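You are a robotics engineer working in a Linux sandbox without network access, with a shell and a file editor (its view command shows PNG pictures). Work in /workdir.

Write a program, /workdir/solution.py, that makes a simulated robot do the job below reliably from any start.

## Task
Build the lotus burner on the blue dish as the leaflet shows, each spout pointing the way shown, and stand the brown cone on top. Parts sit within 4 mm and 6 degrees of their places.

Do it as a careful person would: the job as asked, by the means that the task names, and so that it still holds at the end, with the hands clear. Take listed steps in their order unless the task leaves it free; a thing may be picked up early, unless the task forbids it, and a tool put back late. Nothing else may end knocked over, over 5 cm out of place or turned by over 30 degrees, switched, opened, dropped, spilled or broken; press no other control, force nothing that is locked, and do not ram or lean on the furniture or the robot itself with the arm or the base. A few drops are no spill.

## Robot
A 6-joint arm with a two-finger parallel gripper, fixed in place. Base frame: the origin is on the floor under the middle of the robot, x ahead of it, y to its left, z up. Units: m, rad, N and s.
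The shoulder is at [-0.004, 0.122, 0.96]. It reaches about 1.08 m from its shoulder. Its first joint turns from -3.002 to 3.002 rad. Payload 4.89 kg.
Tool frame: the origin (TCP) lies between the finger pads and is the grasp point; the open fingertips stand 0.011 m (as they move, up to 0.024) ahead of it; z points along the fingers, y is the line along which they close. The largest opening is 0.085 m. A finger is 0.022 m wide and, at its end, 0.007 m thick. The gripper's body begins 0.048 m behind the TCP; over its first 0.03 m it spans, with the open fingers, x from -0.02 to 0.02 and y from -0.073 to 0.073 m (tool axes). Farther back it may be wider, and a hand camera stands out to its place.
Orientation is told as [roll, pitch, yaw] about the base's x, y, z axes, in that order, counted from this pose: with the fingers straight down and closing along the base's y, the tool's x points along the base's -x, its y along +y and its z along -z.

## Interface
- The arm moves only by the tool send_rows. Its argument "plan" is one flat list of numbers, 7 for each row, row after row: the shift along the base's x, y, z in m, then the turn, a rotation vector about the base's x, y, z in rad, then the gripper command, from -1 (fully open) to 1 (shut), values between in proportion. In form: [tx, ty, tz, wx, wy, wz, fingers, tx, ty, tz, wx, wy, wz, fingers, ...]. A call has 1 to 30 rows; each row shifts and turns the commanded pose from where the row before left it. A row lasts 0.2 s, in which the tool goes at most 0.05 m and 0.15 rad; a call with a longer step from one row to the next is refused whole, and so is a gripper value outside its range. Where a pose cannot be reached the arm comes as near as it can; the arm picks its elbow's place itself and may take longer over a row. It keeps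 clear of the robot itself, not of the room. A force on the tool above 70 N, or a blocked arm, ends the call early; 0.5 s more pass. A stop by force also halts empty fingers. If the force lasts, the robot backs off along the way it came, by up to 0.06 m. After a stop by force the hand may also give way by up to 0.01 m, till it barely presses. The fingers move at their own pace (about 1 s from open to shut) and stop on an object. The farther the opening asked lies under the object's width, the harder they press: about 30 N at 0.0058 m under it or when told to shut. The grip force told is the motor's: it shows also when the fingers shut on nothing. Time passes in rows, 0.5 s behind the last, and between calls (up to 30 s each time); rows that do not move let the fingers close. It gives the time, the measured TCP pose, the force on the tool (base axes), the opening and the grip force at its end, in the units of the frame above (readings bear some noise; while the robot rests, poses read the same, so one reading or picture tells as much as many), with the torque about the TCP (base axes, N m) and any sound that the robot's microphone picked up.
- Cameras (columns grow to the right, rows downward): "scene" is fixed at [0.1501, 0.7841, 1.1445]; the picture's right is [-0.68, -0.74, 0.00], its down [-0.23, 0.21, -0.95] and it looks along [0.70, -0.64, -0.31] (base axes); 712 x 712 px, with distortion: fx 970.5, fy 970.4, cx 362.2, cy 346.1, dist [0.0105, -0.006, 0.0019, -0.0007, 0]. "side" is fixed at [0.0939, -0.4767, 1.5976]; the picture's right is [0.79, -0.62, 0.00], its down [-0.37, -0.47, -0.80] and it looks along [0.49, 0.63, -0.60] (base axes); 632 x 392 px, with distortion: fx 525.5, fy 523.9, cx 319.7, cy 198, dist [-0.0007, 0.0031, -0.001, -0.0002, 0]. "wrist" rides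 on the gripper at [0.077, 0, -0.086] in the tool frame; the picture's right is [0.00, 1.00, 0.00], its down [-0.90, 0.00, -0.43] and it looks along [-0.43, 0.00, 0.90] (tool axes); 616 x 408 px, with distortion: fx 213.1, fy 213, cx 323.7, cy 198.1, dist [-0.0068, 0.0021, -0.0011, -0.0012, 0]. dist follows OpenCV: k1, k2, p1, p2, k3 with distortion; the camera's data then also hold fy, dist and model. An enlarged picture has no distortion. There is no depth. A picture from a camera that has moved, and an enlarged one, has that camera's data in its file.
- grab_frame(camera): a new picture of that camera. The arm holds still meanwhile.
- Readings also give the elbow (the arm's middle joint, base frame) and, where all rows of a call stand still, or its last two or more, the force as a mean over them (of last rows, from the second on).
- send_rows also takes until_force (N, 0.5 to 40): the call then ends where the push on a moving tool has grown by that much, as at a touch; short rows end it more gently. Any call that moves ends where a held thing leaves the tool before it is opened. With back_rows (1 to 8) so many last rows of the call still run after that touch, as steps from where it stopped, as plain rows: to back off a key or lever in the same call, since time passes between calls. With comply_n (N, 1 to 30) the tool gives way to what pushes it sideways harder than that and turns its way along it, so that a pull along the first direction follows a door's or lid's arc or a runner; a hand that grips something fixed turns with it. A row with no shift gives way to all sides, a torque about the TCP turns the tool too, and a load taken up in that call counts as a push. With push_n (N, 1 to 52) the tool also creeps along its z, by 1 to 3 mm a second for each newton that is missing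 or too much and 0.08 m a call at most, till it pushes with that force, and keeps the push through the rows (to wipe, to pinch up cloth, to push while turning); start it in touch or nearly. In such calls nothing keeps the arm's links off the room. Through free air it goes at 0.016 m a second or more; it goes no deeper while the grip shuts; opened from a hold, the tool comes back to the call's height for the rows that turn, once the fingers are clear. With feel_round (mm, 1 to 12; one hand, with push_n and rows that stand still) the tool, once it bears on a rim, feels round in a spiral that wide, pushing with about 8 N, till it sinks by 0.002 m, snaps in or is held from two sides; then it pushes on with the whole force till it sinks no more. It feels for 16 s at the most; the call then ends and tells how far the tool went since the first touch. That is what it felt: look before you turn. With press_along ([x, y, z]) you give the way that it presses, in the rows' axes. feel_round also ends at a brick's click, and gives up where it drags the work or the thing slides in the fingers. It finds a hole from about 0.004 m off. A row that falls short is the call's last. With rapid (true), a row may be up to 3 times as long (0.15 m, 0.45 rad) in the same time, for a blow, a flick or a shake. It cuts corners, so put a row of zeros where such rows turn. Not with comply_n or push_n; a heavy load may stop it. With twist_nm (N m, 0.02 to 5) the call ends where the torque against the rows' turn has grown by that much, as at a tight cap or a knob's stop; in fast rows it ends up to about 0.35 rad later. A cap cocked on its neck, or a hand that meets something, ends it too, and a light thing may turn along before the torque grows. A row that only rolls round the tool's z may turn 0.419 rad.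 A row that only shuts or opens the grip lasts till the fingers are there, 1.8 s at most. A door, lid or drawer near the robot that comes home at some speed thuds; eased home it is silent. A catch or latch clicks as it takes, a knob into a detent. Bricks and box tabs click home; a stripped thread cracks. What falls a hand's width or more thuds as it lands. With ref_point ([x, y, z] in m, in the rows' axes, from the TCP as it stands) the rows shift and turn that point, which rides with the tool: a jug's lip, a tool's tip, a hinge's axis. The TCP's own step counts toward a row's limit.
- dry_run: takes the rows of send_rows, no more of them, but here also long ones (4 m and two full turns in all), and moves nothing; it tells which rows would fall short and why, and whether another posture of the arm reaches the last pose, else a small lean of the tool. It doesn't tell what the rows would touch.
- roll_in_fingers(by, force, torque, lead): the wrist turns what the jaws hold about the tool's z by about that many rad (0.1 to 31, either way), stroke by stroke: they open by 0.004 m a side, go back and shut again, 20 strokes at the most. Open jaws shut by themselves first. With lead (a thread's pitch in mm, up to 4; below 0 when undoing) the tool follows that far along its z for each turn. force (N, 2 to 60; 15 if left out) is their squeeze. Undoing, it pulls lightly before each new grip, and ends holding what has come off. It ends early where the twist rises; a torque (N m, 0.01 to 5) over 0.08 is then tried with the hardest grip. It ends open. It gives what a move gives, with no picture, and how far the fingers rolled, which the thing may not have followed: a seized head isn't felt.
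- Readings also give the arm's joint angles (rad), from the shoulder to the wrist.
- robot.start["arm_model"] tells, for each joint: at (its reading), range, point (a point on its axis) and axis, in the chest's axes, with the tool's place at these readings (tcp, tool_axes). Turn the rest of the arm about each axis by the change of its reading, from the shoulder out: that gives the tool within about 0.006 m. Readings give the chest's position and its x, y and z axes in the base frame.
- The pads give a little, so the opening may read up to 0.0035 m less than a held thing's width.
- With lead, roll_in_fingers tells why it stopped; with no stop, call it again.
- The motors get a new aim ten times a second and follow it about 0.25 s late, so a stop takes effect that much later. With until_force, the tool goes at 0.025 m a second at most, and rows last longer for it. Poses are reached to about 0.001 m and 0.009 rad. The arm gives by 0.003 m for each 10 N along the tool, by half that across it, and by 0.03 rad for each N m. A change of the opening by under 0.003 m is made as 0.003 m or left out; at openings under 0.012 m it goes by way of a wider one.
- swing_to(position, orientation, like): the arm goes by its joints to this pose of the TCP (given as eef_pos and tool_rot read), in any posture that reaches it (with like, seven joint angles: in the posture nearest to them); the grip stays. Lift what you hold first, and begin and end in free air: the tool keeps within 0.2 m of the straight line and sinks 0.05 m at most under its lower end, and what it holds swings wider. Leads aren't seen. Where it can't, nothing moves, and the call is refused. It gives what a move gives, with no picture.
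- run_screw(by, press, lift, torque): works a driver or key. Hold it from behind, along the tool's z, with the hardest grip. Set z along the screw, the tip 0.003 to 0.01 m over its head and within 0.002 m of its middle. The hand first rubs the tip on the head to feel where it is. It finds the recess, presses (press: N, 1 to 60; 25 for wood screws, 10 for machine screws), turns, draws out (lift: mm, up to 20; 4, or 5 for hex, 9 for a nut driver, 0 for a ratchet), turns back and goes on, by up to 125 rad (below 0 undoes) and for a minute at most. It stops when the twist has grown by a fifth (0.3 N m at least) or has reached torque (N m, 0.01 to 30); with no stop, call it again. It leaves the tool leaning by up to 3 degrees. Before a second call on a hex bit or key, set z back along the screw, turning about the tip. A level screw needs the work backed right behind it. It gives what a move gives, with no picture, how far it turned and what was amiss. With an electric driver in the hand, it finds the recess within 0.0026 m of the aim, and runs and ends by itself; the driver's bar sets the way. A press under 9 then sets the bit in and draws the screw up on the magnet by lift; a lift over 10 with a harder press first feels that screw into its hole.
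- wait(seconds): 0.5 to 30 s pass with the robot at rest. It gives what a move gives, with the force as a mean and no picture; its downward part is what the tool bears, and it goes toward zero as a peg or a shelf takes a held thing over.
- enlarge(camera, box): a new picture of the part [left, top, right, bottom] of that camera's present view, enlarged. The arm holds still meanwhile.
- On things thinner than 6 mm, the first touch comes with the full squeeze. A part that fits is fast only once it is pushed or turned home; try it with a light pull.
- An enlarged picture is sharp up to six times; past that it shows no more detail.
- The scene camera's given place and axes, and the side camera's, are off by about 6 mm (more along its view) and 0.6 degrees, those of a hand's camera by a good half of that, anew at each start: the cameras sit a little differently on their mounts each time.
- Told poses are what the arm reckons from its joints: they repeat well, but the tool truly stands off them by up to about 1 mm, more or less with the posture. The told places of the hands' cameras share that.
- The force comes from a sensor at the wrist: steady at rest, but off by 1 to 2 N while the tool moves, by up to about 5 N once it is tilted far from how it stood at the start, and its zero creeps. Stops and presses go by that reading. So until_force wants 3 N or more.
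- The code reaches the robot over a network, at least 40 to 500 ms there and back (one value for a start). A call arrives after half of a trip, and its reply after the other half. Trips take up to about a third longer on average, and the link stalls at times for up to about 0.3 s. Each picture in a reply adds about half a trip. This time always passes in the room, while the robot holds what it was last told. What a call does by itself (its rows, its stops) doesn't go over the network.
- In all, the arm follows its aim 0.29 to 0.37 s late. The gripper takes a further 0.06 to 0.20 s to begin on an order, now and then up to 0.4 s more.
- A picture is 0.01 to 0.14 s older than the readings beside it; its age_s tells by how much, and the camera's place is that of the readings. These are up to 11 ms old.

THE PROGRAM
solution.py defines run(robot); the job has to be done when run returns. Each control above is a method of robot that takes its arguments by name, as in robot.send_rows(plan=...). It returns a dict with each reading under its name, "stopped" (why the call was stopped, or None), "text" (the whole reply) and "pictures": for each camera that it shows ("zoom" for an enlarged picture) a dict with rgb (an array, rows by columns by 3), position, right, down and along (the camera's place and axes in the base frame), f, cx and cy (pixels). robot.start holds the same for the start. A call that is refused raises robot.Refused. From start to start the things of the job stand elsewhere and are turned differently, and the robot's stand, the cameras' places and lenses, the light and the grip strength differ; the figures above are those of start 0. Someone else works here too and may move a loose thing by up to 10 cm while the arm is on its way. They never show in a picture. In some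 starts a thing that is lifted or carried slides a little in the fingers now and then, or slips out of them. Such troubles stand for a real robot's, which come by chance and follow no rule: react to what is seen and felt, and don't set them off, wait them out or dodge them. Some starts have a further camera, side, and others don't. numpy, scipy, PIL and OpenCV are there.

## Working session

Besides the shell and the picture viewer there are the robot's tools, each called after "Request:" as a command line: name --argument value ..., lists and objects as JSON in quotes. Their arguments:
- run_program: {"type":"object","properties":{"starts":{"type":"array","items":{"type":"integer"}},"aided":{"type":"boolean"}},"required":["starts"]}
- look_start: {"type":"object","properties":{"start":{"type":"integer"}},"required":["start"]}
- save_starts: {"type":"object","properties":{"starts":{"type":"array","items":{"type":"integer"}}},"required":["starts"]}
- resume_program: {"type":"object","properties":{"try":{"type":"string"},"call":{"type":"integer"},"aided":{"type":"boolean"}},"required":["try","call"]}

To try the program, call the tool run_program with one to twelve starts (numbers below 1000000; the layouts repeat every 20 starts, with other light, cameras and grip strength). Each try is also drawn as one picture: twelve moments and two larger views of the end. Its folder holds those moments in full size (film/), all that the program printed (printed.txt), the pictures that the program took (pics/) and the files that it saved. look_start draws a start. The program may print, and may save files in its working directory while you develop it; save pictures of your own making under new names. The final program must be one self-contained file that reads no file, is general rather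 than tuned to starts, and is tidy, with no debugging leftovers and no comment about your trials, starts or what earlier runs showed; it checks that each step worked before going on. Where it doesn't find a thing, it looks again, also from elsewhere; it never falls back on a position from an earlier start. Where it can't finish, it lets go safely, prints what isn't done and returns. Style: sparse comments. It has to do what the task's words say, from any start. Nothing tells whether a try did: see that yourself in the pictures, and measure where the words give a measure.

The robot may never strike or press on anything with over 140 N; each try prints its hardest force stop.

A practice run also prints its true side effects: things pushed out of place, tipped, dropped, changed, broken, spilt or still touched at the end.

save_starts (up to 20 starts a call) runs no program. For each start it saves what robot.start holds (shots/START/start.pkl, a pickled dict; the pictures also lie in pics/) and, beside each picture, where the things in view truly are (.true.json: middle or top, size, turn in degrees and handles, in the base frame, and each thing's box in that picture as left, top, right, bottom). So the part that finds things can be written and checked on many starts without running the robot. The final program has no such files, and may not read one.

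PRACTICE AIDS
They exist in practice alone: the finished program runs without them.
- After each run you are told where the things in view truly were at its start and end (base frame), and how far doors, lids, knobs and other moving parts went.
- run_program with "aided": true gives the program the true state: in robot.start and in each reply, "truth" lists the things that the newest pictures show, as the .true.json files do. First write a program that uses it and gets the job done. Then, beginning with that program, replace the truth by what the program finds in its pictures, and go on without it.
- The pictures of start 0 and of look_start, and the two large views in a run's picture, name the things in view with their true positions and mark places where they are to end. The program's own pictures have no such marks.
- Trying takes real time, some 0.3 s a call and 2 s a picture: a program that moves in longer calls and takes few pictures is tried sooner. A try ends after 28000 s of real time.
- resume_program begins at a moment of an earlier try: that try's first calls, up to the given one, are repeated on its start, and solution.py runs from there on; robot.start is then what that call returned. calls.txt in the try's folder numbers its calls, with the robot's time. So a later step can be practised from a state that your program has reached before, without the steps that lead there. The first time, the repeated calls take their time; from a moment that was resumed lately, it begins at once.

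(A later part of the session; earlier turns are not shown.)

```bash
cd /workdir && cat src/p7_job.py
```

```text
# ---------------------------------------------------------------- the job

PLAY = 12 * MM
STEEPEST = 60 * DEG


class Job(Bench):
    def __init__(self, robot):
        super().__init__(robot)
        self.made_way = set()

    def goal(self, part):
        return Pose(part.base.pose(part.seat), self.dish.pose.R @ part.place.R)

    # Planning

    def room(self, tool, part, pose, points, play=PLAY):
        """How well the hand fits round the part in that pose, in m; less if the camera's view is barred."""
        if not wrist_allows(tool) or headroom(tool) < 0.06:
            return -1.0
        boxes = hand_boxes(part.width, part.width + play)
        if part.has_spout:
            points = np.vstack([points, pose(part.spout)])
        points = points[points[:, 2] > lowest_point(tool, boxes) - 2 * MM]
        gap = min(clearance(tool, boxes, points), 12 * MM)
        if gap > 0 and tool.tilt < 170 * DEG:
            way = [tool.shifted(k * way_out(tool)) for k in (0.012, 0.025, 0.045, 0.07, 0.1)]
            return min(gap, wrist_clearance(tool, points), *(clearance(t, boxes, points) for t in way))
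        top = tool.inverse()(pose(UP * part.height))[2]
        barred = clearance(tool, [((0, 0, -0.12), (0.07, 0.012, top - 8 * MM))], points) == 0
        effort = length(rotvec(tool.R @ self.arm.pose.R.T))
        return gap * (0.6 if barred else 1) - 0.2 * MM * effort

    def placing(self, part, hold, goal, points, any_way=False):
        """The best pose of the tool that brings a part held like that to the goal, and its room."""
        spins = span(np.pi, 5 * DEG) if any_way or not part.has_spout else [0.0]
        options = []
        for spin in spins:
            pose = goal.varied(Pose(goal(part.middle)), [0, 0, 0, 0, 0, spin])
            tool, top_away = pose * hold.inverse(), max(pose.axis[:2] @ unit(pose.p[:2]), 0)
            options.append((tool, self.room(tool, part, pose, points) * (1 - 0.8 * top_away)))
        return max(options, key=lambda t: t[1])

    def grasping(self, part, onward=True):
        """The best pose of the tool for taking the part, and its room; onward: a bowl's room at its place counts."""
        points, options = self.obstacles(part), []
        if part.fallen:
            return self.grasping_fallen(part, points)
        for step, higher in itertools.product(range(70), (0, 7 * MM)):
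            tool = upright(part.pose(UP * (part.tips + higher + fingertip(part.width))),
                           part.pose.heading + step * np.pi / 35)
            room = self.room(tool, part, part.pose, points)
            if part.has_spout and onward:
                room = min(room, self.placing(part, tool.inverse() * part.pose, self.goal(part), points)[1])
            on_flats = part.has_spout and step % 5 == 0
            options.append((room * (1.6 if on_flats else 1) * (0.6 if higher else 1), room, tool))
        _, room, tool = max(options, key=lambda t: t[0])
        return tool, room

    def resting(self, part, hold):
        """The most upright pose over the origin in which a part held like that can be set down, if any."""
        boxes = hand_boxes(part.width, part.width + PLAY)
        for tilt, sign in itertools.product(part.rests, (1, -1)):
            R = turn(sign * tilt * DEG * hold.R[1])
            pose = Pose(-UP * (part.solid @ R[2]).min(), R)
            tool = pose * hold.inverse()
            if tool.tilt > np.pi - STEEPEST and lowest_point(tool, boxes) > 2 * MM:
                return pose

    def grasping_fallen(self, part, points):
        """Leans the tool toward the part's top, so that it can be set down more upright than it lies."""
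        boxes, tip, options = hand_boxes(part.width, part.width + PLAY), fingertip(part.width), []
        for pose in part.ways_round():
            steepest = np.arctan2(pose.R[2, 1], pose.R[2, 0])
            for spin, lean in itertools.product(span(np.pi, 12 * DEG)[1:], span(150 * DEG, 5 * DEG)):
                R = pose.R @ about_z(steepest + spin) @ turn([0, lean, 0]) @ DOWN
                if -R[2, 2] < np.cos(STEEPEST) or abs(R[2, 1]) > 0.55:
                    continue
                for waist, depth in itertools.product(part.waists, (10 * MM, 5 * MM)):
                    point = pose(UP * waist)
                    tool = Pose(point - R[:, 2] * (tip - depth), R)
                    floor = max(self.floor(point), pose(part.solid)[:, 2].min()) + 1.3 * MM
                    tool = tool.shifted(way_out(tool) * max(floor - lowest_point(tool, boxes), 0) / way_out(tool)[2])
                    x, _, z = tool.inverse()(point)
                    bite = min(11 * MM - abs(x), tip - z, 8 * MM)
                    rest = self.resting(part, tool.inverse() * pose) if bite > 2 * MM else None
                    if rest is not None:
                        gain = 1.0 if rest.tilt < DEG else 0.1 + 0.1 * (pose.tilt - rest.tilt)
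                        strain = max(np.pi - tool.tilt, np.pi - (rest * pose.inverse() * tool).tilt)
                        merit = gain * np.sqrt(bite) * (1.6 - strain) * (1 - abs(R[2, 1]))
                        options.append((merit / (1 + 15 * abs(waist - part.height / 2)), tool, pose))
        best = (0.0, None, part.pose, -1.0)
        for merit, tool, pose in sorted(options, key=lambda t: -t[0]):
            if merit > best[0]:
                room = self.room(tool, part, pose, points, PLAY / 3) - MM
                best = max(best, (merit * min(room / (5 * MM), 1), tool, pose, room), key=lambda t: t[0])
        _, tool, part.pose, room = best
        return tool, room

    def rolling(self, part):
        """For a part that lies against a fixture: the tool's pose on top of it, and a stroke that rolls it off."""
        if self.grasping_fallen(part, np.vstack([self.dish.body(), *self.fixtures.values()]))[1] > 0:
            return None
        points, boxes, body, options = self.obstacles(part), hand_boxes(0, 0), part.body(), []
        across = np.arctan2(part.pose.axis[1], part.pose.axis[0]) + np.pi / 2
        for waist, side, flip, back in itertools.product(part.waists, (1, -1), (0, np.pi), span(8 * MM, 2 * MM)):
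            point, way = part.pose(UP * waist), side * about_z(across)[:, 0]
            top = body[length((body - point)[:, :2]) < 13 * MM, 2].max()
            tool = upright([*(point - back * way)[:2], top + fingertip(0)], across + flip)
            roll = way * (back + 9 * MM)
            if wrist_allows(tool) and headroom(tool) > 0.05 and all(
                    min(clearance(t, boxes, points), wrist_clearance(t, points)) > MM
                    for t in (tool, tool.shifted(roll), tool.shifted(2 * roll))):
                gain = length(points - point - roll).min() - length(points - point).min()
                options.append((gain - 0.1 * abs(waist - part.height / 2), tool, 2 * roll))
        return max(options, key=lambda t: t[0])[1:] if options else None

    # Handling

    def rise(self):
        """Straight up, till the fingers are clear of the parts."""
        tool = self.arm.pose
        points = np.vstack([tool.p] + [t.body() for t in self.known() if not t.held])
        top = points[length((points - tool.p)[:, :2]) < 0.12, 2].max()
        self.arm.move(tool.at_height(min(max(top, self.table + 0.1) + 0.04, tool.p[2] + headroom(tool))), 0.02)

    def pick(self, part, onward):
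        arm = self.arm
        arm.open_to(part.width + PLAY)
        for _ in range(3):
            tool = self.grasping(part, onward)[0]
            grip = part.pose.inverse() * tool
            over = UP * (part.body()[:, 2].max() + 22 * MM - lowest_point(tool, hand_boxes(arm.width, arm.width)))
            self.travel(tool.shifted(over))
            if not self.sight(part):
                raise part.lost("is not where it was")
            if not self.neighbours_stay(part):
                raise part.lost("has other neighbours than before")
            if close(part.pose * grip, tool, 3 * MM, 4 * DEG):
                break
        tool = part.pose * grip
        arm.align(tool.shifted(over))
        if not arm.feel(tool.p - arm.pose.p):
            raise part.lost("could not be reached: the hand touched something")
        if not self.sight(part) or not close(part.pose * grip, arm.pose, 4 * MM, 5 * DEG):
            raise part.lost("is not between the fingers")
        arm.align(part.pose * grip)
        arm.grasp(part)

    def pick_fallen(self, part):
        arm, (tool, room) = self.arm, self.grasping(part)
        arm.open_to(part.width + min(PLAY / 3 + room, PLAY))
        over = way_out(tool) * (part.body()[:, 2].max() + 25 * MM - lowest_point(tool, hand_boxes(arm.width, arm.width)))
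        self.travel(tool.shifted(over))
        shapes = self.silhouettes([arm.close_up(part.body())], part, part.pose(part.middle))
        if shapes.quality(part.pose) < 0.25:
            raise part.lost("does not lie where it lay")
        arm.align(tool.shifted(over))
        if not arm.feel(tool.p - arm.pose.p):
            if length(tool.p - arm.pose.p) > 2.5 * MM:
                raise part.lost("could not be reached: the hand touched something")
            tool = arm.pose.shifted(UP * MM)
        arm.move(tool)
        arm.grasp(part)
        arm.move(arm.pose.shifted(over), 0.008)

    def roll(self, part, tool, stroke):
        arm = self.arm
        arm.open_to(0)
        self.travel(tool.shifted(UP * 30 * MM))
        arm.align(tool.shifted(UP * 8 * MM))
        if not arm.feel(-UP * 11 * MM, 3, 2 * MM):
            arm.send(path(arm.pose, arm.pose.shifted(stroke), MM), push_n=3)
        arm.move(arm.pose.shifted(UP * 20 * MM), 0.005)
        raise part.lost("lay cornered and has to be found anew")

    def lift(self, part):
        """A part that slides far is set back, to be taken anew."""
        arm, stood, hold = self.arm, part.pose, self.arm.hold
        arm.move(arm.pose.shifted(UP * 55 * MM), 0.008)
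        self.measure_hold()
        if arm.hold.p[2] - hold.p[2] > 0.55 * (part.height - part.tips):
            arm.feel(UP * (stood.p[2] - part.pose.p[2] - 3 * MM), step=2 * MM)
            if part.pose.p[2] < stood.p[2] + 4 * MM:
                self.let_go(stood.p[2])
                raise Trouble(f"the {part.name} slid in the fingers and was set back")

    def measure_hold(self):
        """Looks how the held part sits in the fingers, and follows it if it has slid."""
        arm, part = self.arm, self.arm.held
        pose, seen = part.in_hand(arm.close_up(np.vstack([part.body(), part.body() - 20 * MM * UP]), 8 * MM), arm.pose)
        if seen:
            part.pose, arm.hold = pose, arm.pose.inverse() * pose
        return seen

    def let_go(self, level):
        """Opens, draws back and looks whether the part stands at that level."""
        arm, part = self.arm, self.arm.held
        standing = part.pose.tilt < 15 * DEG
        if standing:
            part.pose = Pose([*part.pose.p[:2], level], about_z(part.pose.heading))
        arm.release(PLAY)
        above = part.body()[:, 2].max() + 22 * MM - lowest_point(arm.pose, hand_boxes(arm.width, arm.width))
        arm.move(arm.pose.shifted(UP * above), 0.01)
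        part.in_doubt = not standing
        if standing and not self.seek(part):
            raise part.lost("is not where it was put")

    def park(self, part):
        """Sets the held part down on a free spot of the table, as upright as the hand can."""
        arm, spot = self.arm, self.free_spot(part.pose.p)
        rest = self.resting(part, arm.hold) or Pose(-UP * (part.body() - part.pose.p)[:, 2].min(), part.pose.R)
        rest = rest.shifted(spot - rest(part.middle) * [1, 1, 0])
        tool = self.placing(part, arm.hold, rest, self.obstacles(), True)[0]
        rest = tool * arm.hold
        self.travel(tool.shifted(UP * 45 * MM))
        if arm.hold.tilt > 160 * DEG:
            self.measure_hold()
        arm.align(rest.shifted(UP * 25 * MM) * arm.hold.inverse())
        arm.feel(-UP * 32 * MM, step=2 * MM)
        self.let_go(self.table)

    # Fitting a part

    def over(self, tool, part):
        """The tool raised till the part's foot is higher than all around."""
        foot, points = tool(self.arm.hold.p), np.vstack([thing.body() for thing in self.known(part)])
        return tool.shifted(UP * (points[length((points - foot)[:, :2]) < 0.1, 2].max() + 40 * MM - foot[2]))

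    def aim(self, part, goal, lift):
        """The tool's pose that holds the part straight above the goal, with the least turn from now."""
        spin = 0.0 if part.has_spout else (goal.inverse() * part.pose).heading
        return goal * Pose(UP * lift, about_z(spin)) * self.arm.hold.inverse()

    def measure_base(self, part):
        """Looks past the held part at what it goes onto."""
        arm = self.arm
        for aside in (45 * MM, 65 * MM, 30 * MM):
            tool = self.over(self.placing(part, arm.hold, self.goal(part), self.obstacles())[0], part)
            tool = tool.shifted(-aside * unit(tool.R[:, 0] * [1, 1, 0]))
            while headroom(tool) < 0.01:
                tool = tool.shifted(-0.005 * unit(tool.p * [1, 1, 0]))
            self.travel(tool)
            if not self.follow_dish([arm.close_up(self.dish.pose(ring(0.065, 0.02)), 0)]):
                self.find_dish()
            elif part.base is self.dish or self.sight(part.base):
                return
        raise part.base.lost(f"was not seen under the {part.name}")

    def place(self, part):
        arm = self.arm
        self.measure_base(part)
        if not self.measure_hold():
            raise Trouble(f"the {part.name} does not sit in the fingers as it should")
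        goal = self.goal(part)
        tool, room = self.placing(part, arm.hold, goal, self.obstacles())
        if room < MM:
            raise Trouble(f"the {part.name} needs another grip")
        self.travel(self.over(tool, part))
        self.measure_hold()
        self.insert(part, goal)
        self.let_go(goal.p[2])
        part.placed = self.sits_right(part)
        if not part.placed:
            raise part.lost("does not sit right")

    def insert(self, part, goal):
        arm = self.arm
        arm.align(self.aim(part, goal, part.pose.p[2] - goal.p[2]), arm.hold.p)
        arm.feel(goal.p + UP * (part.depth + 6 * MM) - part.pose.p)
        for _ in range(3):
            self.measure_hold()
            arm.align(self.aim(part, goal, part.depth + 4 * MM), arm.hold.p)
            touched = not arm.feel(-UP * (part.depth + 10 * MM), 5, 2 * MM)
            if touched and abs(part.pose.p[2] - goal.p[2] - part.depth) < 6 * MM:
                arm.feel_round()
            if touched and abs(part.pose.p[2] - goal.p[2]) < 3.5 * MM:
                return
            arm.move(arm.pose.shifted(UP * max(goal.p[2] + part.depth + 8 * MM - part.pose.p[2], 8 * MM)), 0.005)
        raise Trouble(f"the {part.name} did not go in")

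    # The whole

    def wanted(self):
        """The parts that may be taken next: fallen ones first, then the stems in any order, then the rest in turn."""
        todo = [part for part in self.parts if not part.placed]
        too_early = [part for part in self.parts[max(self.parts.index(todo[0]), 3):] if part.placed]
        return ([part for part in todo if part.fallen] or too_early[-1:]
                or [part for part in todo if isinstance(part, Stem)] or todo[:1])

    def in_the_way(self, part):
        """The nearest part that can be taken away, and has not been taken away for this one before."""
        on_top = [other for other in self.parts[3:] if other.placed][-1:] or self.parts[:3]
        body = KDTree(part.body())
        gaps = {other: body.query(other.body())[0].min() for other in self.parts
                if other is not part and (other in on_top or not other.placed) and (other, part) not in self.made_way}
        for other in sorted(gaps, key=gaps.get):
            if (other.placed or gaps[other] < 0.06) and self.grasping(other, False)[1] > 0:
                return other
        raise DeadEnd(f"the hand has no room to take the {part.name}")

    def carry(self, part, onward):
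        """Takes the part onward to its place, or else to a free spot."""
        if part.fallen:
            self.pick_fallen(part)
        else:
            self.pick(part, onward)
            self.lift(part)
        if onward:
            self.place(part)
        else:
            self.park(part)

    def make_room(self, part):
        stroke = part.fallen and self.rolling(part)
        if stroke:
            self.roll(part, *stroke)
        else:
            other = self.in_the_way(part)
            self.carry(other, False)
            self.made_way.add((other, part))

    def step(self):
        if self.arm.held:
            return self.park(self.arm.held)
        self.rise()
        if any(part.pose is None or part.in_doubt for part in self.parts):
            return self.survey()
        rooms = {part: min(self.grasping(part, False)[1], 8 * MM) for part in self.wanted()}
        part = max(rooms, key=rooms.get)
        if rooms[part] <= 0:
            return self.make_room(part)
        return self.carry(part, not (part.placed or part.fallen) and self.grasping(part)[1] > 2 * MM)

    def inspect(self):
        """Looks whether all still sits right; the bowls stand for the stems under them."""
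        unsure = self.parts[3:]
        for yaw in (-0.4, 1.7, -1.7, 0.6, 2.5):
            if unsure and self.face(self.dish.pose([0, 0.015, 0.07]), yaw, 0, 0.22):
                self.follow_dish([self.arm.close_up(self.dish.pose(ring(0.065, 0.02)), 0)])
                unsure = [part for part in unsure if not (self.sight(part) and self.sits_right(part))]
        if unsure:
            raise unsure[-1].lost("does not sit right any more")

    def back_off(self):
        arm = self.arm
        if not arm.held and arm.grip > 0.99:
            arm.open_to(arm.width + PLAY)
        arm.move(arm.pose.shifted(way_out(arm.pose) * np.clip(headroom(arm.pose), -0.01, 0.03)), 0.01)

    def attempt(self, action):
        """The weight of the trouble that it met, if any."""
        try:
            action()
            return 0
        except (Trouble, self.robot.Refused) as trouble:
            print(trouble)
            return getattr(trouble, "weight", 1)

    def build(self):
        patience = 18
        for _ in range(60):
            complete = all(part.placed for part in self.parts)
            trouble = self.attempt(self.inspect if complete else self.step)
            patience -= trouble
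            if trouble:
                self.attempt(self.back_off)
            if complete and not trouble or patience <= 0:
                return

    def leave(self):
        arm = self.arm
        if arm.held:
            self.attempt(lambda: self.park(arm.held))
        if arm.held:
            self.attempt(lambda: arm.feel(UP * (self.table - arm.pose.p[2])))
            self.attempt(lambda: arm.release(PLAY))
        self.attempt(self.rise)
        self.attempt(lambda: self.look_down(arm.pose.p - [0.06, 0, 0]))
        undone = [part.name for part in self.parts if not part.placed]
        print("Not done: " + ", ".join(undone) if undone else "The burner is built.")


def run(robot):
    job = Job(robot)
    job.build()
    job.leave()
```

```bash
cd /workdir && cat src/p5_arm.py src/p6_bench.py
```

```text
# ---------------------------------------------------------------- the arm

DOWN = np.diag([-1.0, 1.0, -1.0])
WIDEST = 85 * MM
SHOULDER = np.array([0.06, 0.0, 0.96])
WRIST_ASIDE = 0.107


def fingertip(opening):
    """How far the fingertips stand ahead of the TCP."""
    return 0.011 + 0.92 * (np.sqrt(0.05715 ** 2 - (opening / 2 - 0.005) ** 2) - 0.043)


def hand_boxes(narrow, wide):
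    """The room the hand takes between two openings: corners of boxes in the tool's frame, for y > 0."""
    a, b, tip = narrow / 2 / MM, wide / 2 / MM, fingertip(narrow) / MM
    return np.array([[(-11, a, tip - 6), (11, b + 7, tip)],
                     [(-11, a, tip - 38), (11, b + 13, tip - 6)],
                     [(-20, a, -66), (20, b + 32, tip - 36)],
                     [(-20, 0, -70), (20, max(b + 32, 50), -48)],
                     [(-20, 0, -110), (20, 62 + 0.3 * b, -62)],
                     [(-57, 0, -125), (100, 15, -79)],
                     [(-40, 0, -170), (40, 40, -85)],
                     [(-60, 0, -300), (60, 60, -170)]]) * MM


def clearance(tool, boxes, points):
    q = tool.inverse()(points[length(points - tool.p) < 0.3])
    q[:, 1] = np.abs(q[:, 1])
    return min(length(np.maximum(np.maximum(low - q, q - high), 0)).min(initial=0.1) for low, high in boxes)


def lowest_point(tool, boxes):
    up = tool.R[2] * [1, -np.sign(tool.R[2, 1]), 1]
    return tool.p[2] + (np.array(boxes) * up).min(1).sum(1).min()


def upright(position, yaw, pitch=0.0):
    return Pose(position, about_z(yaw) @ turn([0, pitch, 0]) @ DOWN)


def bearing(position):
    """About the angle of the arm's first joint when the tool is there."""
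    x, y, _ = position - SHOULDER
    return np.arctan2(y, x) - np.arcsin(WRIST_ASIDE / max(np.hypot(x, y), 0.2))


def lean_and_yaw(tool):
    """The yaw is counted so that it doesn't jump within the last joint's range."""
    lean = unit(np.cross(tool.axis, UP)) * (np.pi - tool.tilt)
    yaw = Pose(tool.p, turn(-lean) @ tool.R @ DOWN).heading
    return np.r_[lean, bearing(tool.p) + wrap(yaw - bearing(tool.p))]


def wrist_joints(tool):
    """The middles of the three housings behind the hand, the forearm's end last."""
    wrist = tool([0, 0, -0.242])
    ahead, left, _ = about_z(bearing(wrist)).T
    inner = wrist - 0.1 * unit(np.cross(tool.axis, left))
    return np.array([wrist, inner, inner - WRIST_ASIDE * left])


def wrist_clearance(tool, points):
    return length(points[:, None] - wrist_joints(tool)).min(initial=1.0) - 0.07


def headroom(tool):
    """How far the arm could lift the tool from there; below 0 if it is out of reach."""
    *flat, z = wrist_joints(tool)[2] - SHOULDER
    return np.sqrt(max(0.808 ** 2 - np.dot(flat, flat), 0)) - abs(z)


def way_out(tool):
    """As near to straight up as open fingers can go past a thing between them."""
    return unit(UP - tool.R[2, 1] * tool.R[:, 1])


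def wrist_allows(tool):
    *lean, yaw = lean_and_yaw(tool)
    return abs(yaw - bearing(tool.p)) < 2.85 - 0.5 * length(np.array(lean))


def path(start, end, step=0.04):
    a, b = np.r_[start.p, lean_and_yaw(start)], np.r_[end.p, lean_and_yaw(end)]
    rows = max(length((b - a)[:3]) / step, (length((b - a)[3:6]) + abs(b[6] - a[6])) / 0.14)
    return [Pose(x[:3], turn(x[3:6]) @ about_z(x[6]) @ DOWN) for x in np.linspace(a, b, int(rows) + 2)]


def through(corners, step):
    poses = corners[:1]
    for corner in corners[1:]:
        if not close(corner, poses[-1], MM, 0.01):
            poses += path(poses[-1], corner, step)[1:]
    return poses


class Arm:
    def __init__(self, robot):
        self.robot, self.state = robot, robot.start
        self.grip = 1 - 2 * min(self.width, WIDEST) / WIDEST
        self.lens = View(robot.start["pictures"]["wrist"])
        self.camera = self.pose.inverse() * self.lens.told
        self.mount = np.zeros(6)
        self.held, self.hold, self.gripped = None, None, None

    @property
    def pose(self):
        return Pose(self.state["eef_pos"], Rotation.from_euler("xyz", self.state["tool_rot"]).as_matrix() @ DOWN)

    @property
    def width(self):
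        return self.state["width"]

    def send(self, poses, **guards):
        """Goes through the poses from the first one on; False if it was stopped."""
        rows = [[*(b.p - a.p), *rotvec(b.R @ a.R.T), self.grip] for a, b in zip(poses, poses[1:])]
        for i in range(0, len(rows), 30):
            reply = self.robot.send_rows(plan=np.ravel(rows[i:i + 30]).tolist(), **guards)
            self.state = self.robot.wait(seconds=0.5) if reply["stopped"] else reply
            self.check_hold()
            if reply["stopped"]:
                return False
            if "out of reach" in reply["text"] and length(self.pose.p - poses[:i + 31][-1].p) > 3 * MM:
                raise Trouble("the arm fell short")
        return True

    def check_hold(self):
        part = self.held
        if not part:
            return
        part.pose = self.pose * self.hold
        if abs(self.width - self.gripped) > 4 * MM:
            self.state = self.robot.wait(seconds=1.0)
            self.gripped = self.width
            if self.width > 3 * MM:
                raise Trouble(f"the {part.name} has shifted in the fingers")
            self.held, part.held = None, False
            raise part.lost("slipped out of the fingers")

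    def follow(self, poses):
        if not self.send(poses):
            raise Trouble("the arm was stopped on its way")

    def move(self, target, step=0.04):
        self.follow(path(self.pose, target, step))

    def feel(self, shift, force=4, step=3 * MM):
        """Goes on in a straight line; False if it touched something."""
        return self.send(path(self.pose, self.pose.shifted(shift), step), until_force=force)

    def feel_round(self):
        """Bears lightly on a rim and feels round for the hole."""
        self.send([self.pose] * 6, push_n=8, feel_round=3, press_along=[0, 0, -1])

    def align(self, target, point=np.zeros(3)):
        """Brings the tool to the target, and that point of the tool's frame closely so."""
        self.move(target, 0.015)
        for _ in range(3):
            error = target(point) - self.pose(point)
            if length(error[:2]) < 0.5 * MM and abs(error[2]) < 1.5 * MM:
                break
            self.move(self.pose.shifted(0.6 * error))

    def open_to(self, opening):
        self.grip = 1 - 2 * float(np.clip(opening, 0, WIDEST)) / WIDEST
        self.send([self.pose] * 2)
        self.send([self.pose] * 2)

    def grasp(self, part):
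        self.open_to(0)
        if not -6 * MM < self.width - part.width < 4 * MM:
            raise part.lost("was not gripped properly")
        hold = self.pose.inverse() * part.pose
        self.held, self.hold, self.gripped = part, Pose(hold.p * [1, 0, 1], hold.R), self.width
        part.held, part.placed = True, False

    def release(self, play):
        self.held.held, self.held = False, None
        self.open_to(self.width + play)

    def picture(self, box):
        reply = self.robot.enlarge(camera="wrist", box=[int(v) for v in box])
        view = View(reply["pictures"]["zoom"], self.mount)
        for low, high in hand_boxes(self.width, self.width)[:4]:
            corners = block([0, low[1] + MM, low[2]], high + MM, 1.0)
            view.hand += [self.pose(corners), self.pose(corners * [1, -1, 1])]
        view.hide([])
        return view

    def close_up(self, points, margin=12 * MM):
        """An enlarged picture that takes in these points."""
        self.lens.told = self.pose * self.camera
        self.lens.remount(self.mount)
        uv, margin = self.lens.project(points), margin * self.lens.scale(points.mean(0))
        low = np.clip(uv.min(0) - margin, 0, self.lens.size - 60)
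        return self.picture([*low, *np.clip(uv.max(0) + margin, low + 60, self.lens.size)])

    def overview(self, half_width=0.32):
        width, height = self.lens.size
        return self.picture([(0.52 - half_width) * width, 0, min(0.52 + half_width, 1) * width,
                             min(2 * half_width, 1) * height])
# ---------------------------------------------------------------- what stands where

class Bench:
    """Keeps track of the things on the table and moves the hand among them."""

    def __init__(self, robot):
        self.robot, self.arm = robot, Arm(robot)
        self.dish, self.parts = kit()
        self.table = 0.74
        self.fixtures, self.bare = {}, None
        self.calibrated = False

    def known(self, but=None):
        return [t for t in [self.dish] + self.parts if t.pose is not None and t is not but]

    def obstacles(self, but=None):
        bodies = [thing.body() for thing in self.known(but) if not thing.held]
        return np.vstack([np.zeros((0, 3)), *bodies, *self.fixtures.values()])

    def travel(self, target):
        """Goes there over what is in the way. A load is carried no higher than it has to be."""
        arm, start, points = self.arm, self.arm.pose, self.obstacles()
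        boxes, way = list(hand_boxes(arm.width, arm.width)), path(start, target, 0.015 if arm.held else 0.03)
        if arm.held:
            load = arm.hold(arm.held.solid)
            load[:, 1] = np.abs(load[:, 1])
            boxes.append((load.min(0) * [1, 0, 1], load.max(0) - 0.025 * arm.pose.R[2].clip(None, 0)))
        heights = []
        for pose, ceiling in zip(way, minimum_filter1d([pose.p[2] + headroom(pose) - 0.01 for pose in way], 5)):
            z = self.table + 0.03 + pose.p[2] - lowest_point(pose, boxes)
            z = z if arm.held else max(z, min(max(start.p[2], target.p[2], self.table + 0.15), ceiling))
            while z < self.table + 0.33 and min(clearance(pose.at_height(z), boxes, points),
                                                wrist_clearance(pose.at_height(z), points)) < 0.015:
                z += 0.008
            heights.append(z)
        heights = maximum_filter1d(heights, 3)
        heights[[0, -1]] = np.maximum(heights[[0, -1]], [start.p[2], target.p[2]])
        heights = np.minimum(np.maximum.accumulate(heights), np.maximum.accumulate(heights[::-1])[::-1])
        corners = [start]
        for pose, z in zip(way, heights):
            top = max(z, corners[-1].p[2])
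            corners += [corners[-1].at_height(top), pose.at_height(top), pose.at_height(z)]
        arm.follow(through(corners + [target], 0.02 if arm.held else 0.04))

    def look_down(self, spot, yaw=0.0):
        tool = upright([*(spot - about_z(yaw) @ [0.055, 0, 0])[:2], self.table + 0.28], yaw)
        while headroom(tool) < 0.03:
            tool = tool.shifted(-0.01 * unit(tool.p * [1, 1, 0]))
        self.travel(tool)
        return self.arm.overview()

    def face(self, point, yaw, pitch=0.0, distance=0.2):
        """Brings the camera about that far from the point, if the arm can do that; False if not."""
        tool, points = upright(np.zeros(3), yaw, pitch), self.obstacles()
        boxes = hand_boxes(self.arm.width, self.arm.width)
        for far in distance + np.arange(0, 0.15, 0.02):
            target = tool.shifted(point - tool(self.arm.camera.p + far * unit(np.array([-0.2, 0, 1]))))
            room = min(clearance(target, boxes, points), wrist_clearance(target, points))
            if room > 0.02 and headroom(target) > 0.01 and wrist_allows(target):
                self.travel(target)
                return True
        return False

    def uncover(self, views, thing):
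        """Leaves out of the views what may stand in front of the thing."""
        def covers(other, eye):
            if thing.pose is None or thing is self.dish:
                return True
            gap = (other.pose(other.middle) - thing.pose(thing.middle)) * [1, 1, 0]
            if length(gap) < other.radius + thing.radius or other.held:
                return other.body()[:, 2].max() > thing.body()[:, 2].max()
            return (eye - thing.pose(thing.middle)) @ unit(gap) > thing.radius

        for view in views:
            view.hide([t.body() for t in self.known(thing) if t is not self.dish and covers(t, view.eye.p)])

    # The dish

    def dish_spots(self, views, low, high, step, n):
        spots = block([*low, self.table], [*high, self.table], step)
        inside = np.vstack([ring(0.076, 0.018, 16), ring(0.05, 0.01, 8)])
        merit = colour_share(views, "blue", spots, inside) * colour_share(views, "wood", spots, ring(0.115, 0, 16))
        return spots[peaks(spots, merit, 0.25, 0.1, n)]

    def dish_guesses(self):
        if self.dish.pose is not None:
            yield self.dish.pose.p
        for camera in [name for name in self.robot.start["pictures"] if name != "wrist"][::-1]:
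            view = View(self.robot.grab_frame(camera=camera)["pictures"][camera])
            yield from (p for p in self.dish_spots([view], (0.3, -0.7), (0.92, 0.7), 0.01, 2) if length(p[:2]) < 0.97)
        for y in (0.1, 0.35, -0.15, -0.4):
            yield np.array([0.65, y, self.table])

    def find_dish(self):
        for guess in self.dish_guesses():
            for _ in range(2):
                view = self.look_down(guess)
                self.uncover([view], self.dish)
                spots = self.dish_spots([view], guess[:2] - 0.25, guess[:2] + 0.25, 0.005, 1)
                if not len(spots):
                    break
                if length((spots[0] - guess)[:2]) < 0.07 and self.fit_dish(view, spots[0]):
                    return view
                guess = spots[0]
        raise DeadEnd("the blue dish was not found")

    def fit_dish(self, view, spot):
        dish, yaws = self.dish, span(np.pi, 2 * DEG)
        on, around = (np.vstack([ring(k * r, z, 8, (x, y)) for x, y, z, r in dish.PEBBLES]) for k in (0.5, 1.7))
        bright = [view.sample(view.smooth, view.project(spot + points @ turn(np.outer(-yaws, UP)))).mean((1, 2))
                  for points in (on, around)]
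        pose = Pose(spot, about_z(yaws[np.argmax(bright[0] - bright[1])]))
        for moves in (lattice(span(9 * MM, 1.5 * MM), span(9 * MM, 1.5 * MM), span(12 * MM, 6 * MM),
                              yaw=span(8 * DEG, 2 * DEG)),
                      lattice(span(3 * MM, MM), span(3 * MM, MM), span(6 * MM, 2 * MM), yaw=span(2 * DEG, DEG))):
            pose = scan([view], dish, pose, pose, moves * [1, 1, not self.calibrated, 1, 1, 1])[0]
        pose, share = refine([view], dish, pose, pose, [0.01, 0.01, 0.01 * (not self.calibrated), 0, 0, 0.05])
        if share > 0.5:
            self.put_dish(pose)
        return share > 0.5

    def put_dish(self, pose):
        for part in self.parts:
            if part.placed:
                part.pose = pose * self.dish.pose.inverse() * part.pose
        self.dish.pose = pose

    def follow_dish(self, views):
        dish = self.dish
        self.uncover(views, dish)
        moves = lattice(span(4 * MM, 0.8 * MM), span(4 * MM, 0.8 * MM), yaw=span(3 * DEG, DEG))
        pose = scan(views, dish, dish.pose, dish.pose, moves)[0]
        pose, share = refine(views, dish, pose, pose, [0.01, 0.01, 0, 0, 0, 0.05])
        if share > 0.55:
            self.put_dish(pose)
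        return share > 0.55

    def calibrate(self, views):
        """Finds how the camera sits on the hand, and the table's height, from views of the dish all round."""
        arm, dish = self.arm, self.dish
        middle = dish.pose([0.006, 0.018, 0.025])
        for yaw, pitch, distance in ((0, 0.3, 0.24), (0, -0.5, 0.25), (-1.7, 0, 0.22), (0, 0, 0.22), (1.7, 0, 0.22)):
            if self.face(middle, yaw, pitch, distance):
                views = views + [arm.close_up(middle + ring(0.06, 0), 0)]
        points, sightings = dish.marks[::12, :3], []
        for view in views:
            moves = lattice(span(12 * MM, MM), span(12 * MM, MM), span(3 * MM, 3 * MM))
            pose = scan([view], dish, dish.pose, dish.pose, moves)[0]
            pose, share = refine([view], dish, pose, pose, [0.01, 0.01, 0.01, 0, 0, 0.05])
            if share > 0.5 and view.sees(view.project(pose(points))).mean() > 0.4:
                sightings.append((view, view.project(pose(points))))

        def place(x):
            for view in views:
                view.remount(x[4:])
            return Pose(x[:3], about_z(x[3]))

        def prior(x):
            return np.r_[x[4:7] / 0.004, x[7:] / 0.008]

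        def misfit(x):
            pose = place(x)
            return np.r_[np.ravel([view.project(pose(points)) - uv for view, uv in sightings]), prior(x)]

        x = least_squares(misfit, np.r_[dish.pose.p, dish.pose.heading, np.zeros(6)], loss="soft_l1", x_scale=MM).x
        x, share = fit_edges(views, dish.edges, place, x, (MM, 0.6 * MM, 0.5 * MM), prior)
        if share < 0.68:
            raise Trouble("the views of the dish don't agree")
        dish.pose, self.table, arm.mount, self.calibrated = place(x), x[2], x[4:], True

    # The rest of the table

    def survey(self):
        """Looks over the table and finds the dish and all loose parts anew."""
        loose = [part for part in self.parts if not part.placed]
        for part in loose:
            part.pose, part.in_doubt = None, part.in_doubt or part.fallen
        views = [self.find_dish()]
        views += [self.look_down(self.dish.pose.p + [0, y, 0]) for y in (0.11, 0.24, -0.28, -0.13)]
        if not self.calibrated:
            self.calibrate(views)
            self.find_leaflet(views)
        spots = self.table_spots(views)
        patch = np.vstack([ring(0.02, 0, 6), ring(0.045, 0, 12)])
        self.bare = spots[colour_share(views, "wood", spots, patch) > 0.85]
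        self.find_parts(views, spots)
        if any(part.pose is None for part in loose):
            views += [self.look_down(self.dish.pose.p + [x, y, 0]) for x, y in
                      ((0.12, -0.2), (0.12, -0.35), (0, -0.45), (-0.12, -0.25), (-0.12, 0), (-0.12, 0.2))]
            self.find_parts(views, self.table_spots(views))
        if "rack" not in self.fixtures:
            self.find_rack()
        for part in sorted(loose, key=lambda part: -part.height):
            if part.in_doubt or part.pose is None:
                part.placed = self.at_its_place(part)
                if not part.placed:
                    self.find_anyhow(part, views)
                part.in_doubt = part.pose is None
        missing = [part.name for part in loose if part.pose is None]
        if missing:
            raise DeadEnd("not found: " + ", ".join(missing))

    def find_leaflet(self, views):
        """Its foot is where paper begins behind the dish; from there it leans back, like any paper in line with it."""
        best, leaflet = 0.35, None
        for angle in span(20 * DEG, DEG):
            axes = about_z(angle)
            feet = self.dish.pose.p + np.outer(np.arange(0.08, 0.3, 0.003), axes[:, 0])
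            edge = np.outer(span(0.15, 0.02), axes[:, 1])
            merit = (colour_share(views, "white", feet + 0.004 * axes[:, 0], edge)
                     * colour_share(views, "wood", feet - 0.005 * axes[:, 0], edge))
            if merit.max() > best:
                best, leaflet = merit.max(), Pose(feet[merit.argmax()], axes)
        if leaflet is not None:
            line = np.outer(span(0.7, 0.005), [0, 1, 0])
            paper = np.max([colour_share(views, "white", leaflet(line + [x, 0, 0]), ring(2 * MM, 0, 4))
                            for x in (0.004, 0.03, 0.06)], 0) > 0.4
            line = line[binary_dilation(binary_closing(binary_opening(paper, np.ones(13)), np.ones(17)))]
            slope = np.outer(np.arange(0, 0.31, 0.01), [np.sin(30 * DEG), 0, np.cos(30 * DEG)])
            self.fixtures["leaflet"] = leaflet((line[:, None] + slope).reshape(-1, 3))

    def find_rack(self):
        """The two longer stems stand in its middle and end holes."""
        a, b = (stem.pose for stem in self.parts[1:3])
        if a is not None and b is not None and abs(length(b.p - a.p) - 45 * MM) < 4 * MM:
            rack = Pose(a.p, about_z(np.arctan2(*(b.p - a.p)[1::-1])))
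            self.fixtures["rack"] = rack(block([-0.064, -0.018, 0.006], [0.064, 0.018, 0.026], 0.005))

    def table_spots(self, views):
        """Spots all over the table in these views, but for those under the leaflet."""
        spots = block(self.dish.pose.p - [0.4, 0.65, 0], self.dish.pose.p + [0.35, 0.45, 0], 0.005)
        spots = spots[colour_share(views, "wood", spots, ring(0.04, 0, 8)) > 0.2]
        paper = self.fixtures.get("leaflet", np.zeros((0, 3)))
        return spots[KDTree(paper[:, :2]).query(spots[:, :2])[0] > 0.005]

    def find_parts(self, views, spots):
        for part in sorted((part for part in self.parts if part.pose is None), key=lambda part: -part.height):
            self.uncover(views, part)
            halo = ring(part.radius + 12 * MM, 0.8 * part.height, 8)
            blobs = colour_share(views, part.colour, spots, part.core)
            near = spots[blobs > 0.25]
            blobs = blobs[blobs > 0.25] - 0.7 * colour_share(views, part.colour, near, halo)
            moves = lattice(span(7 * MM, MM), span(7 * MM, MM))
            tries = [scan(views, part, Pose(spot), Pose(spot), moves, True)
                     for spot in near[peaks(near, blobs, 0.15, 0.012, 8)]]
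            pose, merit = max(tries, key=lambda t: t[1], default=(None, 0))
            if merit > 0.6:
                part.pose = part.pin_down(views, pose)

    def silhouettes(self, views, part, point):
        views = [view for view in views if view.within(view.project(point))]
        for view in views:
            view.hide([thing.body() for thing in self.known(part) if thing is not self.dish])
        return Silhouettes(views, part, point)

    def rough_poses(self, part, views):
        """How the part might lie on the likeliest patches of its colour, best first."""
        spots = self.table_spots(views)
        over_dish = self.dish.pose(block([-0.085, -0.085, 0.008], [0.085, 0.085, 0.16], 0.006))
        spots = np.vstack([spots + UP * 0.008, spots + UP * 0.024, over_dish])
        for view in views:
            view.hide([t.body() for t in self.known(part) if part.colour == "brass" and t is not self.dish])
        merit = colour_share(views, part.colour, spots, block([-3 * MM] * 3, [3 * MM] * 3, 1.0))
        found = []
        for spot in spots[peaks(spots, merit, 0.25, 0.035, 10)]:
            shapes = self.silhouettes(views, part, spot)
            pose = shapes.search()
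            found.append((shapes.quality(pose), pose))
            if found[-1][0] > 0.6:
                break
        return [pose for quality, pose in sorted(found, key=lambda t: -t[0]) if quality > 0.1]

    def at_its_place(self, part):
        elsewhere, part.pose = part.pose, self.dish.pose * part.place
        middle = part.pose(part.middle)
        sightings = (self.sight(part) and self.sits_right(part)
                     for yaw in (0, 1.7, -1.7) if self.face(middle, yaw, 0, 0.24))
        if (part.base is self.dish or part.base.placed) and sum(sightings) > 1:
            return True
        part.pose = elsewhere
        return False

    def find_anyhow(self, part, views):
        """Finds a part that may have fallen, by close looks from several sides."""
        standing, best = part.pose, (0.2, None, None)
        for guess in [standing] * (standing is not None) + self.rough_poses(part, views)[:3]:
            part.pose, point = guess, guess(part.middle)
            close_ups = [self.arm.close_up(point + ring(part.height / 2 + 0.03, 0), 0)
                         for yaw, pitch in ((0, 0.45), (-1.8, -0.45), (0, -0.45), (1.8, -0.45))
                         if self.face(point, yaw, pitch, 0.22)]
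            shapes = self.silhouettes(close_ups if len(close_ups) > 2 else close_ups + views, part, point)
            pose = shapes.search()
            if guess is standing and shapes.quality(guess) > max(shapes.quality(pose) - 0.15, 0.1):
                return
            best = max(best, (shapes.quality(pose), pose, shapes.views), key=lambda t: t[0])
            if best[0] > 0.35:
                break
        _, part.pose, close_ups = best
        if part.pose is not None:
            self.settle(part, close_ups)

    def floor(self, point):
        return self.table + self.dish.FLOOR * (length((point - self.dish.pose.p)[:2]) < 80 * MM)

    def settle(self, part, views):
        """Rests the part's pose on what is under it, and upright if it nearly is."""
        part.pose = pose = min(part.ways_round(), key=lambda pose: pose.tilt)
        if pose.tilt < 4 * DEG:
            self.uncover(views, part)
            pose = Pose(pose(part.middle) - part.middle, about_z(pose.heading))
            part.pose = scan(views, part, pose, pose, lattice(span(2 * MM, MM), span(2 * MM, MM),
                                                              np.arange(-30, 10) * MM))[0]
        body = part.body()
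        lowest = body[body[:, 2].argmin()]
        if lowest[2] < self.floor(lowest) + 2.5 * MM:
            part.pose = part.pose.shifted(UP * (self.floor(lowest) - lowest[2]))
        if not part.fallen:
            part.pose = part.pin_down(views, part.pose)

    def sits_right(self, part):
        error = (self.dish.pose * part.place).inverse() * part.pose
        return length(error.p) < 3.5 * MM and error.tilt < 5 * DEG and abs(error.heading) * part.has_spout < 3.5 * DEG

    def sight(self, part):
        """Measures a part afresh near its known place; False if it isn't there."""
        view = self.arm.close_up(part.body())
        self.uncover([view], part)
        pose, seen = part.standing(view)
        if seen:
            part.pose = pose
        return seen

    def seek(self, part):
        """The same, and from other sides if need be."""
        middle = part.pose(part.middle)
        return (self.arm.pose.tilt > 2.8 and self.sight(part)
                or any(self.face(middle, yaw) and self.sight(part) for yaw in (0, 1.7, -1.7)))

    def free_spot(self, near):
        spots = self.bare[length((self.bare - SHOULDER)[:, :2]) < 0.75]
        gaps = KDTree(self.obstacles()[:, :2]).query(spots[:, :2])[0]
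        return spots[np.argmax(np.minimum(gaps, 0.07) - 0.05 * length(spots - near))]

    def neighbours_stay(self, part):
        """Whether the other loose parts in view still stand where they stood."""
        view = self.arm.overview(0.48)
        for other in self.known(part):
            if other is not self.dish and not (other.placed or other.fallen) and length(other.pose.p - part.pose.p) < 0.2:
                self.uncover([view], other)
                moves = lattice(span(4 * MM, 2 * MM), span(4 * MM, 2 * MM))
                if (view.sees(view.project(other.body())).mean() > 0.9
                        and scan([view], other, other.pose, other.pose, moves, True)[1] < 0.25):
                    return False
        return True
```

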